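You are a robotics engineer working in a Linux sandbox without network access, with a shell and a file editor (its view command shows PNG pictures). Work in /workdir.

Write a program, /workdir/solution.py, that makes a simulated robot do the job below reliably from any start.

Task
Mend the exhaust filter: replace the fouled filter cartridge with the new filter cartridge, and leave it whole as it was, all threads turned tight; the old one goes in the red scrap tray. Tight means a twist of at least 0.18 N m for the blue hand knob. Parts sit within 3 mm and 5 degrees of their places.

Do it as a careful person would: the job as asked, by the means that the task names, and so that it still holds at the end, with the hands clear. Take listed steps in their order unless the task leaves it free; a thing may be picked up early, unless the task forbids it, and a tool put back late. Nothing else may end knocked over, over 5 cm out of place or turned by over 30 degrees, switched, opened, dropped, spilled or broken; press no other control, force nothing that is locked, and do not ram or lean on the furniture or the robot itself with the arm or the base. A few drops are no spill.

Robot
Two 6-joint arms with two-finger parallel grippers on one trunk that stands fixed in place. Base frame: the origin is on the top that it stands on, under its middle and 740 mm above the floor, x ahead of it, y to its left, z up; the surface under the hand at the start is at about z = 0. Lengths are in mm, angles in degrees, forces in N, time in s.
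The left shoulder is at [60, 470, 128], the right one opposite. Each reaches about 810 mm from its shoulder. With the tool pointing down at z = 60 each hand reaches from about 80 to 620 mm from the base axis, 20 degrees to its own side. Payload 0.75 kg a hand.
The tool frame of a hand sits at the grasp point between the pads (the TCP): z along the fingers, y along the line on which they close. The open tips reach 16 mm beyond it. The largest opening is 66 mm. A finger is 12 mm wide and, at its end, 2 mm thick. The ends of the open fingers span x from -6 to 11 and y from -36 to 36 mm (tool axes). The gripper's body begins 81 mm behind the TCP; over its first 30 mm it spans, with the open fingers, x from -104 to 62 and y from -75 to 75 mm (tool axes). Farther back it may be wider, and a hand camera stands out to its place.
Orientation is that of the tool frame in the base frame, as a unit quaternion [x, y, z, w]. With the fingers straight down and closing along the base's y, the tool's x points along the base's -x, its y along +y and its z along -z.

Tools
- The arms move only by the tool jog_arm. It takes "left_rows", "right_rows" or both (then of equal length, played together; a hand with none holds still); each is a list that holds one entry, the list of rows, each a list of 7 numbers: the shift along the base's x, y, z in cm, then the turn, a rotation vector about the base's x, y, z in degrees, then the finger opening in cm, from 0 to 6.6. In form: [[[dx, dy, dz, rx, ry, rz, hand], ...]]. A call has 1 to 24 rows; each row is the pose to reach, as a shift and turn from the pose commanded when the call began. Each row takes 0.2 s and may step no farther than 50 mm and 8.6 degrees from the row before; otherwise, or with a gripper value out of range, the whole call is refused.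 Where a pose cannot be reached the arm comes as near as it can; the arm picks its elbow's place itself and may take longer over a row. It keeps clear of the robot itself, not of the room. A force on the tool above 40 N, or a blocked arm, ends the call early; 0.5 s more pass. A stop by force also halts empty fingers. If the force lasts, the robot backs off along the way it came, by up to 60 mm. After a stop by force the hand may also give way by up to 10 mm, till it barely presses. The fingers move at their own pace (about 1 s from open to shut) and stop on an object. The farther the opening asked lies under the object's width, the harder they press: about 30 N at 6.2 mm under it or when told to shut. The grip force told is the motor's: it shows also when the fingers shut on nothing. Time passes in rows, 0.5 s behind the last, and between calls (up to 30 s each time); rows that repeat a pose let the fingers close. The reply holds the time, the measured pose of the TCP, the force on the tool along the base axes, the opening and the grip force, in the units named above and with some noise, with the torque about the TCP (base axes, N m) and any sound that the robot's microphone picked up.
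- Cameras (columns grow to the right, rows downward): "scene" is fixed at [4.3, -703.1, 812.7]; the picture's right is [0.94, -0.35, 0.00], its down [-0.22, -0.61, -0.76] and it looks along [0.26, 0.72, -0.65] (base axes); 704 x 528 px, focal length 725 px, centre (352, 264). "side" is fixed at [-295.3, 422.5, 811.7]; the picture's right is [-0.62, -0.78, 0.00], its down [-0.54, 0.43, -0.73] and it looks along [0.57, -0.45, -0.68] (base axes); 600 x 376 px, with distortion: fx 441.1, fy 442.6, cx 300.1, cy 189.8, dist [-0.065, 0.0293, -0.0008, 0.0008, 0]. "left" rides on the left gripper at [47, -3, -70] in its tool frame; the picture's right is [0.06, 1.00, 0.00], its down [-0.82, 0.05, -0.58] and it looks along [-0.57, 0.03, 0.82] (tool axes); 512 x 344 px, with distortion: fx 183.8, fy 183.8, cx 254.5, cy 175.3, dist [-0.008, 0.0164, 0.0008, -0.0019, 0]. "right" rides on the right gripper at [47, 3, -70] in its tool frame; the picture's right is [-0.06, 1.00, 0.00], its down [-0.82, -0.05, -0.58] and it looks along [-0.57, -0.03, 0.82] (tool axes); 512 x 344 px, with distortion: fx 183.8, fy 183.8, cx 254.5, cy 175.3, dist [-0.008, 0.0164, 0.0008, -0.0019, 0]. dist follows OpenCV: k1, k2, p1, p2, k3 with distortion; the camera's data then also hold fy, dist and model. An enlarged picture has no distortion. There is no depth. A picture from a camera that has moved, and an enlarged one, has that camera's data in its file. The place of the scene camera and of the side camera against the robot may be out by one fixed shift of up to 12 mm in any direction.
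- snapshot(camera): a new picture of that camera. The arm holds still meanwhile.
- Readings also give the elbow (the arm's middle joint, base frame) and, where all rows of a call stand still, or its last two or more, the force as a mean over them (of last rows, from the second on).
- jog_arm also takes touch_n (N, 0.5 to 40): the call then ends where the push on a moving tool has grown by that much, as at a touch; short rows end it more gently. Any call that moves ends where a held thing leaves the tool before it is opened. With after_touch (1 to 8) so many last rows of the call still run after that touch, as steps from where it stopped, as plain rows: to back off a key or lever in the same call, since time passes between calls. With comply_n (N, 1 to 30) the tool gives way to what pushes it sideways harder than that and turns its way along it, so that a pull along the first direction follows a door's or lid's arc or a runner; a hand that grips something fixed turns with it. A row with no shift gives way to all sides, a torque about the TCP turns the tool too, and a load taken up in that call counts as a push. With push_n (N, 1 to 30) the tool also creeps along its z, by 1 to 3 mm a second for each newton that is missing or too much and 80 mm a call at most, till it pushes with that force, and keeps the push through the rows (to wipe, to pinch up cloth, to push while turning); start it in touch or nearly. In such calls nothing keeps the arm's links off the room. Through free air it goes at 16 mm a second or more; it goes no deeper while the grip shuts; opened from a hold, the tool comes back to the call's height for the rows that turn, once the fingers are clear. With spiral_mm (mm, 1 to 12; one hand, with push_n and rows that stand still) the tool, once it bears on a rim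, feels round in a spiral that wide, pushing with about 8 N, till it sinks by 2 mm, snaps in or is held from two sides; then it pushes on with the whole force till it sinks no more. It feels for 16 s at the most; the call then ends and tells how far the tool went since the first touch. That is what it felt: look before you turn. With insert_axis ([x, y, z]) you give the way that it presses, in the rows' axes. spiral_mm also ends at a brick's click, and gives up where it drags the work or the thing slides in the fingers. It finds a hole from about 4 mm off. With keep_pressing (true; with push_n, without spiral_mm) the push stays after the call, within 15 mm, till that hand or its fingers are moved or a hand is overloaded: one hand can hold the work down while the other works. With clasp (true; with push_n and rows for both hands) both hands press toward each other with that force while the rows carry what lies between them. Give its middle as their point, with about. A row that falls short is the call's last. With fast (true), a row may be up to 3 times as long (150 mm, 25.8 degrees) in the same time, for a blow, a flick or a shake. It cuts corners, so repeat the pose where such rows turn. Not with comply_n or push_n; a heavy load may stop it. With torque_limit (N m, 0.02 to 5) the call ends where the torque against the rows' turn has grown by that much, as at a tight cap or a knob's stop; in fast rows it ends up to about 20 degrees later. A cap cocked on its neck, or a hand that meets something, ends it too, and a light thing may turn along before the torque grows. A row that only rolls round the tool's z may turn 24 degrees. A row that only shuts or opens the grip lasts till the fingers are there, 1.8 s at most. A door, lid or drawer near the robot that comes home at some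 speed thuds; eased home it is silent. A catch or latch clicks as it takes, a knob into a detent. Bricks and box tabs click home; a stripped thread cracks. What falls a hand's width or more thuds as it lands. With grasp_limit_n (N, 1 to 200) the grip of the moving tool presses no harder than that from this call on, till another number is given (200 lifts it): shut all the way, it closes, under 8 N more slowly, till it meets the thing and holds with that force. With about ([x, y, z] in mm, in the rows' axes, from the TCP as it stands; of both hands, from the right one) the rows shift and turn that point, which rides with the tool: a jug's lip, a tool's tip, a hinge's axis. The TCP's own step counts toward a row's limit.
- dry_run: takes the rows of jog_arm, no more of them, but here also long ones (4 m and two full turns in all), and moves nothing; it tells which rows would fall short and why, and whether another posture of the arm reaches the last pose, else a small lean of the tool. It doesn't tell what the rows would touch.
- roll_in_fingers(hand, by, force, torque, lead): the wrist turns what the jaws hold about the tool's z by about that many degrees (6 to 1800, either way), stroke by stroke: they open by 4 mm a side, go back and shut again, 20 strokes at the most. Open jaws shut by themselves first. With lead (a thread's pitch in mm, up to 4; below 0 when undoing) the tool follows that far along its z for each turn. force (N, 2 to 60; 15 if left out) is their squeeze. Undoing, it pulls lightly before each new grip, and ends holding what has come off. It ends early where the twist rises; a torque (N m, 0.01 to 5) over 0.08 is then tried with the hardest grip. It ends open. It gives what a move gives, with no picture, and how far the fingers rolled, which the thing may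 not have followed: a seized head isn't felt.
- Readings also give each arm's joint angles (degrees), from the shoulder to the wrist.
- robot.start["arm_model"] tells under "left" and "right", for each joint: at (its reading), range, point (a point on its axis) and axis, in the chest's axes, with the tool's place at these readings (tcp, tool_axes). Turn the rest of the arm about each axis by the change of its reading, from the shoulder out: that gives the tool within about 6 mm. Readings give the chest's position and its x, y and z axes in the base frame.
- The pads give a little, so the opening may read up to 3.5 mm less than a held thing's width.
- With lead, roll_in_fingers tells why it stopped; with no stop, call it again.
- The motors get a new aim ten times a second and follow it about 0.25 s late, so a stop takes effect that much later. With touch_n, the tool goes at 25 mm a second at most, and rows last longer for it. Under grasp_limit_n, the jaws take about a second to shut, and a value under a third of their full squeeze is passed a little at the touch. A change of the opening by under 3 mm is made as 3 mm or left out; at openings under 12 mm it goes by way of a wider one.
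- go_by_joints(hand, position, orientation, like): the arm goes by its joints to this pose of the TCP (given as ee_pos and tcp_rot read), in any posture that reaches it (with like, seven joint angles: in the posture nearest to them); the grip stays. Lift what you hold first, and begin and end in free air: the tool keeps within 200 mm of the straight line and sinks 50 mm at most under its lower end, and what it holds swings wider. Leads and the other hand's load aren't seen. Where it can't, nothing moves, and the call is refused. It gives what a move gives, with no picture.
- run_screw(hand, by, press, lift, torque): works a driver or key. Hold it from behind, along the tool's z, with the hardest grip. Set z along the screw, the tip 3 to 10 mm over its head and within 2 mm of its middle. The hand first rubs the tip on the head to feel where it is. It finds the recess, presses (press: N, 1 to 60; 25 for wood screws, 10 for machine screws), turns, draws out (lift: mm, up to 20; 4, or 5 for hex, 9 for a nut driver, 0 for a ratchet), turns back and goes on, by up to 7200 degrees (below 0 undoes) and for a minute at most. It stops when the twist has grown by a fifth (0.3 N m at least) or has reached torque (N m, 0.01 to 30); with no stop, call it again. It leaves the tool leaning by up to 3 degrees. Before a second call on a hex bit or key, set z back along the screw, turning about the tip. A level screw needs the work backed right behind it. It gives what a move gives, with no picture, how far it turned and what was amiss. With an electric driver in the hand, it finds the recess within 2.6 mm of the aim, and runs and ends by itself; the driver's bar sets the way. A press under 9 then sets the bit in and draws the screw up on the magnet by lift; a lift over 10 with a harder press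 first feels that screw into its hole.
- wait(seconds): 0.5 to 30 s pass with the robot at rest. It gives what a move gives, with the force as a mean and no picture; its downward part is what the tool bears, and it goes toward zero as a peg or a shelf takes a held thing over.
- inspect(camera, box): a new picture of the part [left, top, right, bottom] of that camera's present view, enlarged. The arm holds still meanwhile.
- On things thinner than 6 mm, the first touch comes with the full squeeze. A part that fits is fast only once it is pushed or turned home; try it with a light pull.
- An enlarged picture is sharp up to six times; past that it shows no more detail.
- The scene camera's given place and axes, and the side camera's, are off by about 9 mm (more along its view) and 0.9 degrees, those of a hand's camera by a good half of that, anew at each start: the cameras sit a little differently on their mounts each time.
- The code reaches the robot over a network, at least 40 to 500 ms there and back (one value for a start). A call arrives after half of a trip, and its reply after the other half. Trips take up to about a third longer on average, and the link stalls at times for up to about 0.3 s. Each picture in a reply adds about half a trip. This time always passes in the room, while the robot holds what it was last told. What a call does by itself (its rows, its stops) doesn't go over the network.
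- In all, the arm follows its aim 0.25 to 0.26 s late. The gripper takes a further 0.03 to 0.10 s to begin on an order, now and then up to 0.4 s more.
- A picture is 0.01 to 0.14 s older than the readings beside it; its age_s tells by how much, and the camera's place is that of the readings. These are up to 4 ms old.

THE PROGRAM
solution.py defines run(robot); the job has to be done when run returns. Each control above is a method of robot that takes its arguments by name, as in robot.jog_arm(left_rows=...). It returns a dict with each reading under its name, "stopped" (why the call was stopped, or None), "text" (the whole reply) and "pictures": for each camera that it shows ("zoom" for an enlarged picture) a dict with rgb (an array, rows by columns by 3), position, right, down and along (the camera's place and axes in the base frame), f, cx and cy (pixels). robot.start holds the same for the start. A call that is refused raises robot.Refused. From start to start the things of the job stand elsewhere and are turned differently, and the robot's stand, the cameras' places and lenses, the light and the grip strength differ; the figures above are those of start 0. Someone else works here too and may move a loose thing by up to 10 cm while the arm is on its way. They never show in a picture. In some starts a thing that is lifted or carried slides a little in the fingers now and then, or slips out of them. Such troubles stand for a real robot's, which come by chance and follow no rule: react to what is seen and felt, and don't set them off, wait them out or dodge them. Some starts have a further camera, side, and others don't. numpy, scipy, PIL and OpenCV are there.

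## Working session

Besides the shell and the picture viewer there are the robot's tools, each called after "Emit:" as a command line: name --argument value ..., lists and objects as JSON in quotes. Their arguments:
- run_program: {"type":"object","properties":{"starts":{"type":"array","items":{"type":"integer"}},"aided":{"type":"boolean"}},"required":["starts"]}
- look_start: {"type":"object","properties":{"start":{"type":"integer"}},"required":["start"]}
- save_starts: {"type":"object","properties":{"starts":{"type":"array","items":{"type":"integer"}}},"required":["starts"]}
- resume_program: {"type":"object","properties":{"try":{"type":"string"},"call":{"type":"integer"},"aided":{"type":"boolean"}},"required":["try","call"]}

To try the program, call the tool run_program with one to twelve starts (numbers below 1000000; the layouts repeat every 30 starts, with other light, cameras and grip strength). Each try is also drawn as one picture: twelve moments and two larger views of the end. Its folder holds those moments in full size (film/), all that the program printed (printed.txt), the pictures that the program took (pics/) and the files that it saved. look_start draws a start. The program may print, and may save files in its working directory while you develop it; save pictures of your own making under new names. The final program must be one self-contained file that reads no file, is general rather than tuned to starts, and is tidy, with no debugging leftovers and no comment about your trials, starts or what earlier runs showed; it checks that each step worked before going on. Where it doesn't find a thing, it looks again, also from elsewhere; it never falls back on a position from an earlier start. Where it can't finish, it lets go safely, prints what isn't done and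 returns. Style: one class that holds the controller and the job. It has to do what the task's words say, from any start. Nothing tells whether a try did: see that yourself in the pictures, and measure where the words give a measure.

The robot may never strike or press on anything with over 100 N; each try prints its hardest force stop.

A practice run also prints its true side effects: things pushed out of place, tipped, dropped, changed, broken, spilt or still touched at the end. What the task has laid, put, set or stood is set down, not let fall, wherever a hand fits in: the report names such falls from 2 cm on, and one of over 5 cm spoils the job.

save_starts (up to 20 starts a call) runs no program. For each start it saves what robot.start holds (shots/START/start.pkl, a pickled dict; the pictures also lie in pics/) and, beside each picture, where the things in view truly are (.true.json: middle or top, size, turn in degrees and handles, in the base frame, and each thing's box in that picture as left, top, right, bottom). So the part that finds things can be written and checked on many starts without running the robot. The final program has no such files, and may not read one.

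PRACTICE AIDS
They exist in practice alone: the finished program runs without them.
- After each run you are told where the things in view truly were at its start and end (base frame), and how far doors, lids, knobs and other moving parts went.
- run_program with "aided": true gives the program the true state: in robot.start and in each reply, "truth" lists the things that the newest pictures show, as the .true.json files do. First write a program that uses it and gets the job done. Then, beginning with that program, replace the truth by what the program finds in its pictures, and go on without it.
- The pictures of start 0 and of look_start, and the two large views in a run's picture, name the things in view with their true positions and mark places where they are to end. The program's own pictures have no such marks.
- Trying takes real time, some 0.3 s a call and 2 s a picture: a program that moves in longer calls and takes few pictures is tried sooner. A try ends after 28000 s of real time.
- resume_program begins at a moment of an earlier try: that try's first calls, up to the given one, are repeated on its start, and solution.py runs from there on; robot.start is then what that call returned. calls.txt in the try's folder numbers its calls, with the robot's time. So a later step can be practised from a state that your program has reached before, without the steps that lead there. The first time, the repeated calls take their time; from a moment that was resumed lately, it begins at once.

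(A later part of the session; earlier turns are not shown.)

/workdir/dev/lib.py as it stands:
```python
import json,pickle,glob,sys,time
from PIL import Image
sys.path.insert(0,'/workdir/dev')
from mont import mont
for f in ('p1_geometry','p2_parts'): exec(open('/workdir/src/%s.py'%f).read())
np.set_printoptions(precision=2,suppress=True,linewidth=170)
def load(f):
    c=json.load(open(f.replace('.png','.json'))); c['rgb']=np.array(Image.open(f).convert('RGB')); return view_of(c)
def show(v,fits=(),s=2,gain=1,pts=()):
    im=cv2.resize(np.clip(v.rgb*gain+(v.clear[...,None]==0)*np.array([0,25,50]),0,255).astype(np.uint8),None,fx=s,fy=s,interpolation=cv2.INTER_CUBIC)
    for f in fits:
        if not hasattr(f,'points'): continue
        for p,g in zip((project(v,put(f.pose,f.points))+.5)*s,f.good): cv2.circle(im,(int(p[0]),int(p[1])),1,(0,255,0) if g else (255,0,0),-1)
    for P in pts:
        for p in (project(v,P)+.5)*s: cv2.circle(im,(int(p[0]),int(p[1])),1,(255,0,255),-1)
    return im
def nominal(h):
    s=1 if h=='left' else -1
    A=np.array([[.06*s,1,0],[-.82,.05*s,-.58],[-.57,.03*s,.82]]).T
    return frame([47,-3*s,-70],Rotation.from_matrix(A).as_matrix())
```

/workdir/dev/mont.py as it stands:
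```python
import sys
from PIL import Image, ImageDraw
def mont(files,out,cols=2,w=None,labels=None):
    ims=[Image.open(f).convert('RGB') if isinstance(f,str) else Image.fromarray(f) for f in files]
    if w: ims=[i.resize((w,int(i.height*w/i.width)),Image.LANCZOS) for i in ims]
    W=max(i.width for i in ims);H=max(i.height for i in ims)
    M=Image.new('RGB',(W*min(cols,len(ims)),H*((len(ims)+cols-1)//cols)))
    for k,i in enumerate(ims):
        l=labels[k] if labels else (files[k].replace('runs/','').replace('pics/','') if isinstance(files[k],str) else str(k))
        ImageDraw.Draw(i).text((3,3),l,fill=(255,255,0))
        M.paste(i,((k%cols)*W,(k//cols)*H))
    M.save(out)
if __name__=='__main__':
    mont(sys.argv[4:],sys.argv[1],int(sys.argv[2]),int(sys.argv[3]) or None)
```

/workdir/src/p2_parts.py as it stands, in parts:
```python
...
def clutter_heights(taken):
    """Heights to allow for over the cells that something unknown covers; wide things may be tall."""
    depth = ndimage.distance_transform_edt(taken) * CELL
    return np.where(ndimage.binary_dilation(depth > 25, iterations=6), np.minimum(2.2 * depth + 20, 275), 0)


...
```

Emit:
run_program --starts '[0,1,2,3,4,8]'

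```text
start 0: the program ran to its end; ended at 81 s after 32 calls; force stops 0; side effects: none; picture: runs/015_start0/film.png
truly, at the start (base frame, mm): new filter cartridge middle [181.0, -83.0, 37.0], turned 89.0 degrees; steel filter dome middle [285.0, 30.0, 92.0], turned -90.0 degrees; blue hand knob middle [285.0, 30.0, 150.0], turned -90.0 degrees; scrap top [305.0, 315.0, 4.0], turned -90.0 degrees; red scrap tray middle [305.0, 315.0, 18.0], turned -90.0 degrees; filter leaflet middle [588.0, 97.0, 133.0], turned -77.0 degrees
truly, at the end (base frame, mm): new filter cartridge middle [181.0, -83.0, 37.0], turned 89.0 degrees; steel filter dome middle [285.0, 30.0, 92.0], turned -90.0 degrees; blue hand knob middle [285.0, 30.0, 150.0], turned -90.0 degrees; scrap top [305.0, 315.0, 4.0], turned -90.0 degrees; red scrap tray middle [305.0, 315.0, 18.0], turned -90.0 degrees; filter leaflet middle [588.0, 97.0, 133.0], turned -77.0 degrees
sight left True   v7 BASE sup 0.99 d [ 0.66 -2.36  1.23 -1.86 -0.54  1.1 ] base [273.74  20.55] 1.1
sight left True   v8 BASE sup 0.95 d [-0.27  1.89  0.67 -1.49 -1.12 -0.08] base [275.72  27.75] 1.1
sight left True   v9 BASE sup 0.93 d [-2.14 -1.25 -0.32  0.81 -0.79 -0.09] base [277.06  26.69] 0.9
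sight right True   v10 BASE sup 0.90 d [-3.05 -3.39  1.35 -1.11 -1.9  -1.13] base [283.65  30.24] 1.1
sight right True   v11 BASE sup 1.00 d [-0.03 -3.35  2.24  0.66  0.02 -0.09] base [286.04  31.79] 1.1
sight right True   v12 BASE sup 0.91 d [-0.71 -0.64  0.05  0.14 -0.04  0.04] base [286.08  31.87] 0.8
sight left True   v1 BASE sup 0.88 d [ 0.43  5.12  2.93 -0.6  -0.34  0.19] base [283.27  33.74] 1.3
sight left False   v2 KNOB sup 0.00 d [0. 0. 0. 0. 0. 0.] base [283.27  33.74] 1.3
sight left False   v3 KNOB sup 0.00 d [0. 0. 0. 0. 0. 0.] base [283.27  33.74] 1.3
sight right True   v4 BASE sup 0.80 d [-0.11 -6.87  4.49  0.53 -0.01  0.07] base [280.02  33.17] 0.9
sight right False   v5 KNOB sup 0.00 d [0. 0. 0. 0. 0. 0.] base [280.02  33.17] 0.9
sight right False   v6 KNOB sup 0.00 d [0. 0. 0. 0. 0. 0.] base [280.02  33.17] 0.9
left [ 0.6  -0.63  0.47  0.39  2.68  0.88] [-2.83  6.53  4.28 -0.09 -0.07 -0.14]
right [ 0.76 -0.88  0.75  1.21 -1.64 -0.12] [ 0.25  0.79  1.04 -0.11 -0.04 -0.07]
t 80.3 res [1.52 1.3  1.12 1.46 0.89 1.45 1.26 1.24 1.21 0.8  0.63 0.87 4.07 1.28 3.83 1.22]

start 1: the program ran to its end; ended at 74 s after 31 calls; force stops 0; side effects: none; picture: runs/015_start1/film.png
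truly, at the start (base frame, mm): new filter cartridge middle [55.0, -68.0, 37.0], turned 166.0 degrees; steel filter dome middle [235.0, -20.0, 92.0], turned -90.0 degrees; blue hand knob middle [235.0, -20.0, 150.0], turned -90.0 degrees; scrap top [255.0, 265.0, 4.0], turned -90.0 degrees; filter leaflet middle [419.0, -165.0, 133.0], turned -87.0 degrees; red scrap tray middle [255.0, 265.0, 18.0], turned -90.0 degrees
truly, at the end (base frame, mm): new filter cartridge middle [55.0, -68.0, 37.0], turned 166.0 degrees; steel filter dome middle [235.0, -20.0, 92.0], turned -90.0 degrees; blue hand knob middle [235.0, -20.0, 150.0], turned -90.0 degrees; scrap top [255.0, 265.0, 4.0], turned -90.0 degrees; filter leaflet middle [419.0, -165.0, 133.0], turned -87.0 degrees; red scrap tray middle [255.0, 265.0, 18.0], turned -90.0 degrees
sight right True   v7 BASE sup 0.91 d [-3.5   0.41  0.62  2.77  3.19  4.29] base [244.13 -32.26] 3.3
sight right True   v8 BASE sup 0.95 d [-1.33  1.04  0.4   0.07  0.45  0.09] base [244.15 -31.37] 3.1
sight right True   v9 BASE sup 0.85 d [ 0.88 -1.24 -0.18 -0.41  0.13 -0.09] base [243.34 -28.86] 0.0
sight left True   v10 BASE sup 0.99 d [ 0.22  1.22  0.18  1.74 -1.78  0.16] base [237.7  -25.66] 0.5
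sight left True   v11 BASE sup 0.89 d [ 1.56  1.46 -0.4  -0.27 -0.24  0.08] base [236.52 -25.44] 0.7
sight left True   v12 BASE sup 0.89 d [-0.38 -0.96 -1.14  0.46 -0.27 -0.01] base [236.97 -25.59] 0.6
sight left False   v1 KNOB sup 0.00 d [0. 0. 0. 0. 0. 0.] base [236.97 -25.59] 0.6
sight left True   v2 BASE sup 0.83 d [-2.05  3.3   2.57  0.2  -0.65  0.1 ] base [234.03 -21.73] -0.2
sight left False   v3 KNOB sup 0.00 d [0. 0. 0. 0. 0. 0.] base [234.03 -21.73] -0.2
sight right False   v4 KNOB sup 0.00 d [0. 0. 0. 0. 0. 0.] base [234.03 -21.73] -0.2
sight right True   v5 BASE sup 0.81 d [-6.59 -9.1  12.37 -0.39 -1.2   0.07] base [234.18 -22.59] -0.2
sight right False   v6 KNOB sup 0.00 d [0. 0. 0. 0. 0. 0.] base [234.18 -22.59] -0.2
left [ 0.33 -0.69  1.7  -2.22 -1.89  0.05] [ 2.05 -2.79  1.79 -0.27 -0.07  0.03]
right [ 1.25  0.07  0.71 -3.94 -0.67  4.35] [-0.97  3.08 -2.89  0.35 -0.67 -0.09]
t 73.5 res [1.93 1.63 1.33 0.91 0.84 0.9  0.96 0.98 0.76 0.74 0.85 1.22 1.96 0.94 4.43 1.98]

start 2: the program ran to its end; ended at 87 s after 32 calls; force stops 0; side effects: none; picture: runs/015_start2/film.png
truly, at the start (base frame, mm): new filter cartridge middle [279.0, -26.0, 37.0], turned -93.0 degrees; steel filter dome middle [285.0, -120.0, 92.0], turned -90.0 degrees; blue hand knob middle [285.0, -120.0, 150.0], turned -90.0 degrees; scrap top [305.0, 165.0, 4.0], turned -90.0 degrees; red scrap tray middle [305.0, 165.0, 18.0], turned -90.0 degrees; filter leaflet middle [588.0, -50.0, 133.0], turned -110.0 degrees
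truly, at the end (base frame, mm): new filter cartridge middle [279.0, -26.0, 37.0], turned -93.0 degrees; steel filter dome middle [285.0, -120.0, 92.0], turned -90.0 degrees; blue hand knob middle [285.0, -120.0, 150.0], turned -90.0 degrees; scrap top [305.0, 165.0, 4.0], turned -90.0 degrees; red scrap tray middle [305.0, 165.0, 18.0], turned -90.0 degrees; filter leaflet middle [588.0, -50.0, 133.0], turned -110.0 degrees
sight right True   v7 BASE sup 0.99 d [-1.51  1.51  1.81  0.58  0.02  1.46] base [ 288.25 -123.12] 1.4
sight right True   v8 BASE sup 0.99 d [-1.43 -1.99 -0.    0.6  -0.82  0.03] base [ 285.56 -122.72] 1.4
sight right True   v9 BASE sup 0.96 d [-1.02  1.29  0.44 -0.89 -0.59 -0.08] base [ 285.1  -122.93] 0.7
sight left True   v10 BASE sup 0.88 d [-3.93  1.81  2.05  1.91 -0.58 -3.16] base [ 289.45 -122.91] -0.7
sight left True   v11 BASE sup 1.00 d [-0.34  0.91  2.94  0.27 -0.26  0.14] base [ 291.79 -124.  ] -1.2
sight left True   v12 BASE sup 0.93 d [ 0.63  1.58 -0.07 -0.6   0.42  0.16] base [ 291.41 -124.42] -1.0
sight left False   v1 KNOB sup 0.00 d [0. 0. 0. 0. 0. 0.] base [ 291.41 -124.42] -1.0
sight left False   v2 BASE sup 0.56 d [-4.15  9.3   0.88  1.15  0.38  0.32] base [ 291.41 -124.42] -1.0
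sight left False   v3 KNOB sup 0.00 d [0. 0. 0. 0. 0. 0.] base [ 291.41 -124.42] -1.0
sight right True   v4 BASE sup 0.98 d [ 0.3  -2.94  3.67  0.45  0.1  -0.11] base [ 292.42 -123.85] -1.2
sight right True   v5 BASE sup 0.80 d [-9.88 -3.05 12.43 -0.2  -0.72  0.04] base [ 291.07 -124.51] -1.5
sight right False   v6 BASE sup 0.52 d [-10.87   2.43  -0.07  -0.39   0.05  -1.01] base [ 291.07 -124.51] -1.5
left [-0.14  0.77 -0.41  0.37 -2.37 -0.93] [-5.79  0.66  1.92 -0.26  0.01 -0.1 ]
right [-0.98  0.14 -0.66 -0.47  0.83  1.79] [ 2.26  0.01  0.67 -0.04 -0.29 -0.  ]
t 86.1 res [2.17 0.87 0.12 1.45 0.3  1.43 0.95 3.08 1.34 1.7  0.44 1.17 2.01 0.79 1.64 0.85]

start 3: the program ran to its end; ended at 93 s after 32 calls; force stops 0; side effects: none; picture: runs/015_start3/film.png
truly, at the start (base frame, mm): new filter cartridge middle [190.0, -191.0, 37.0], turned 133.0 degrees; steel filter dome middle [185.0, -70.0, 92.0], turned -90.0 degrees; blue hand knob middle [185.0, -70.0, 150.0], turned -90.0 degrees; scrap top [205.0, 215.0, 4.0], turned -90.0 degrees; filter leaflet middle [451.0, -53.0, 133.0], turned -96.0 degrees; red scrap tray middle [205.0, 215.0, 18.0], turned -90.0 degrees
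truly, at the end (base frame, mm): new filter cartridge middle [190.0, -191.0, 37.0], turned 133.0 degrees; steel filter dome middle [185.0, -70.0, 92.0], turned -90.0 degrees; blue hand knob middle [185.0, -70.0, 150.0], turned -90.0 degrees; scrap top [205.0, 215.0, 4.0], turned -90.0 degrees; filter leaflet middle [451.0, -53.0, 133.0], turned -96.0 degrees; red scrap tray middle [205.0, 215.0, 18.0], turned -90.0 degrees
sight right True   v7 BASE sup 1.00 d [ 1.03  3.59  1.07  2.08 -1.06  1.92] base [175.96 -76.38] 2.0
sight right True   v8 BASE sup 0.99 d [-0.42 -1.06  0.23  0.49 -0.61  0.04] base [174.64 -74.4 ] 2.0
sight right True   v9 BASE sup 0.94 d [-0.85  0.71  0.33 -0.82 -0.55 -0.04] base [174.48 -73.79] 1.4
sight left True   v10 BASE sup 0.91 d [-7.97  3.67  1.68 -1.82 -1.28  2.41] base [176.74 -72.72] 1.3
sight left True   v11 BASE sup 0.98 d [-1.76  0.29  1.17 -0.69 -0.09 -0.06] base [176.75 -72.35] 1.3
sight left True   v12 BASE sup 0.93 d [-1.13 -0.57  0.5  -0.1  -0.38 -0.05] base [178.18 -72.7 ] 1.1
sight left False   v1 KNOB sup 0.00 d [0. 0. 0. 0. 0. 0.] base [178.18 -72.7 ] 1.1
sight left True   v2 BASE sup 0.79 d [-2.91 15.49 10.6  -0.92 -0.76  0.25] base [180.07 -68.83] -0.1
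sight left False   v3 KNOB sup 0.00 d [0. 0. 0. 0. 0. 0.] base [180.07 -68.83] -0.1
sight right False   v4 KNOB sup 0.00 d [0. 0. 0. 0. 0. 0.] base [180.07 -68.83] -0.1
sight right True   v5 BASE sup 0.91 d [-0.78 -4.17  6.44  0.23 -0.09  0.08] base [177.98 -69.16] -0.3
sight right False   v6 KNOB sup 0.00 d [0. 0. 0. 0. 0. 0.] base [177.98 -69.16] -0.3
left [-1.43 -0.85  0.22  1.57 -0.05  2.84] [-0.4   0.08  2.18  0.3  -0.15  0.2 ]
right [-0.3   0.45 -1.26  0.45  3.52  1.95] [ 0.1   2.87 -1.75  0.05 -0.26 -0.05]
t 92.5 res [1.36 0.76 0.38 0.91 0.34 1.11 2.29 4.68 0.98 0.79 0.58 1.2  2.84 2.08 2.33 0.55]

start 4: the program ran to its end; ended at 76 s after 32 calls; force stops 0; side effects: none; picture: runs/015_start4/film.png
truly, at the start (base frame, mm): new filter cartridge middle [358.0, 94.0, 37.0], turned -144.0 degrees; steel filter dome middle [285.0, 30.0, 92.0], turned -90.0 degrees; blue hand knob middle [285.0, 30.0, 150.0], turned -90.0 degrees; scrap top [305.0, 315.0, 4.0], turned -90.0 degrees; red scrap tray middle [305.0, 315.0, 18.0], turned -90.0 degrees; filter leaflet middle [610.0, 127.0, 133.0], turned -99.0 degrees
truly, at the end (base frame, mm): new filter cartridge middle [358.0, 94.0, 37.0], turned -144.0 degrees; steel filter dome middle [285.0, 30.0, 92.0], turned -90.0 degrees; blue hand knob middle [285.0, 30.0, 150.0], turned -90.0 degrees; scrap top [305.0, 315.0, 4.0], turned -90.0 degrees; red scrap tray middle [305.0, 315.0, 18.0], turned -90.0 degrees; filter leaflet middle [610.0, 127.0, 133.0], turned -99.0 degrees
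sight left True   v7 BASE sup 0.91 d [-2.34 -2.31  2.28 -2.11  0.62  1.45] base [291.85  35.77] 2.0
sight left True   v8 BASE sup 0.88 d [-0.52  1.04  0.61 -1.27 -0.84 -0.06] base [285.72  40.31] 2.4
sight left True   v9 BASE sup 0.84 d [-1.22 -1.06 -0.02  0.64 -0.47 -0.03] base [286.53  38.72] 0.9
sight right True   v10 BASE sup 0.98 d [-1.8   0.21  0.9  -0.13  0.6   0.2 ] base [282.76  35.36] 1.1
sight right True   v11 BASE sup 0.96 d [ 1.1  -1.32  0.24  0.18  0.18 -0.  ] base [278.64  32.78] 0.9
sight right True   v12 BASE sup 0.93 d [-1.7  -0.17  0.06  0.1  -0.97 -0.04] base [278.84  32.8 ] 1.0
sight left True   v1 BASE sup 1.00 d [ 0.14  2.53  0.98 -0.22 -0.31  0.14] base [278.92  33.55] 0.3
sight left False   v2 KNOB sup 0.00 d [0. 0. 0. 0. 0. 0.] base [278.92  33.55] 0.3
sight left False   v3 KNOB sup 0.00 d [0. 0. 0. 0. 0. 0.] base [278.92  33.55] 0.3
sight right True   v4 BASE sup 0.77 d [ 0.04 -6.1   4.6   0.46  0.05  0.05] base [277.29  31.16] -0.0
sight right True   v5 BASE sup 0.94 d [ 0.79  8.25 -2.98 -1.96 -0.47 -0.28] base [279.66  32.13] 0.2
sight right False   v6 KNOB sup 0.00 d [0. 0. 0. 0. 0. 0.] base [279.66  32.13] 0.2
left [-1.   -0.1  -0.31  2.03  1.98  0.89] [ 4.93  3.65 -5.57  0.13 -0.03 -0.04]
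right [ 0.88 -0.69 -0.82 -0.89  0.79  1.3 ] [ 3.59  0.21  1.65 -0.31 -0.44 -0.16]
t 76.1 res [2.61 1.   0.88 1.56 0.43 1.31 0.98 1.13 1.83 1.33 0.67 1.27 1.95 1.43 3.78 0.8  2.38 1.23]

start 8: the program ran to its end; ended at 78 s after 32 calls; force stops 0; side effects: none; picture: runs/015_start8/film.png
truly, at the start (base frame, mm): new filter cartridge middle [287.0, -223.0, 37.0], turned -102.0 degrees; steel filter dome middle [185.0, -20.0, 92.0], turned -90.0 degrees; blue hand knob middle [185.0, -20.0, 150.0], turned -90.0 degrees; scrap top [205.0, 265.0, 4.0], turned -90.0 degrees; filter leaflet middle [454.0, -132.0, 133.0], turned -80.0 degrees; red scrap tray middle [205.0, 265.0, 18.0], turned -90.0 degrees
truly, at the end (base frame, mm): new filter cartridge middle [287.0, -223.0, 37.0], turned -102.0 degrees; steel filter dome middle [185.0, -20.0, 92.0], turned -90.0 degrees; blue hand knob middle [185.0, -20.0, 150.0], turned -90.0 degrees; scrap top [205.0, 265.0, 4.0], turned -90.0 degrees; filter leaflet middle [454.0, -132.0, 133.0], turned -80.0 degrees; red scrap tray middle [205.0, 265.0, 18.0], turned -90.0 degrees
sight right True   v7 BASE sup 1.00 d [ 3.    2.34  1.2   1.46 -2.2   4.17] base [172.34 -18.11] 4.7
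sight right True   v8 BASE sup 0.94 d [ 1.47 -2.69  0.06  0.46 -0.81  0.08] base [170.62 -16.43] 4.8
sight right True   v9 BASE sup 0.89 d [-1.02  0.65  0.29 -0.86 -0.48 -0.  ] base [171.71 -15.77] 3.2
sight left True   v10 BASE sup 0.98 d [-0.84  2.01 -6.95  1.51 -0.96 -3.59] base [190.45 -22.21] 0.7
sight left True   v11 BASE sup 0.78 d [ 2.79  3.46  1.39 -0.48 -0.6  -0.03] base [185.78 -19.59] 0.8
sight left True   v12 BASE sup 0.88 d [-0.09  0.3   1.47  0.19 -0.87  0.13] base [184.34 -19.26] 1.0
sight left False   v1 KNOB sup 0.00 d [0. 0. 0. 0. 0. 0.] base [184.34 -19.26] 1.0
sight left True   v2 BASE sup 0.86 d [-1.26  5.77  4.44 -0.38 -0.64  0.1 ] base [186.13 -19.23] 0.5
sight left False   v3 KNOB sup 0.00 d [0. 0. 0. 0. 0. 0.] base [186.13 -19.23] 0.5
sight right False   v4 KNOB sup 0.00 d [0. 0. 0. 0. 0. 0.] base [186.13 -19.23] 0.5
sight right True   v5 BASE sup 0.92 d [-1.11 -3.8   3.33  0.4  -0.36 -0.02] base [178.8  -19.16] -0.2
sight right False   v6 KNOB sup 0.00 d [0. 0. 0. 0. 0. 0.] base [178.8  -19.16] -0.2
left [-0.46 -1.24 -0.02 -1.6  -0.25 -0.87] [ 4.19  2.04  2.53 -0.77  0.25  0.01]
right [-1.12 -0.5   1.    2.8   1.94  3.68] [-0.76  1.68  0.19 -0.45 -0.23  0.19]
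t 77.7 res [0.97 0.65 0.76 1.13 0.08 1.03 3.42 1.11 1.08 1.24 0.93 1.18 2.83 1.17 2.22 0.53]
```

```bash
cd /workdir; cat > dev/h2.py <<'E'
from lib import *
ims=[]
for r in sys.argv[1:]:
    S=pickle.load(open('/workdir/runs/%s/state.pkl'%r,'rb'))
    H=clutter_heights(S['taken'])
    im=np.zeros((*H.shape,3),np.uint8); im[...,1]=S['bare']*150; im[...,0]=S['taken']*120; im[...,2]=H*0.9
    ims.append(cv2.resize(im[::-1,::-1],None,fx=1.7,fy=1.7,interpolation=cv2.INTER_NEAREST))
mont(ims+['/workdir/runs/%s/o%03d.jpg'%(sys.argv[1+i%3],k) for i,k in enumerate((7,8,9,10,11,12))],'/workdir/v/a.png',3,510,labels=sys.argv[1:]+['']*6)
E
cd dev; python3 h2.py 015_start{0,1,2,3,4,8}
```

```text
(no output)
```

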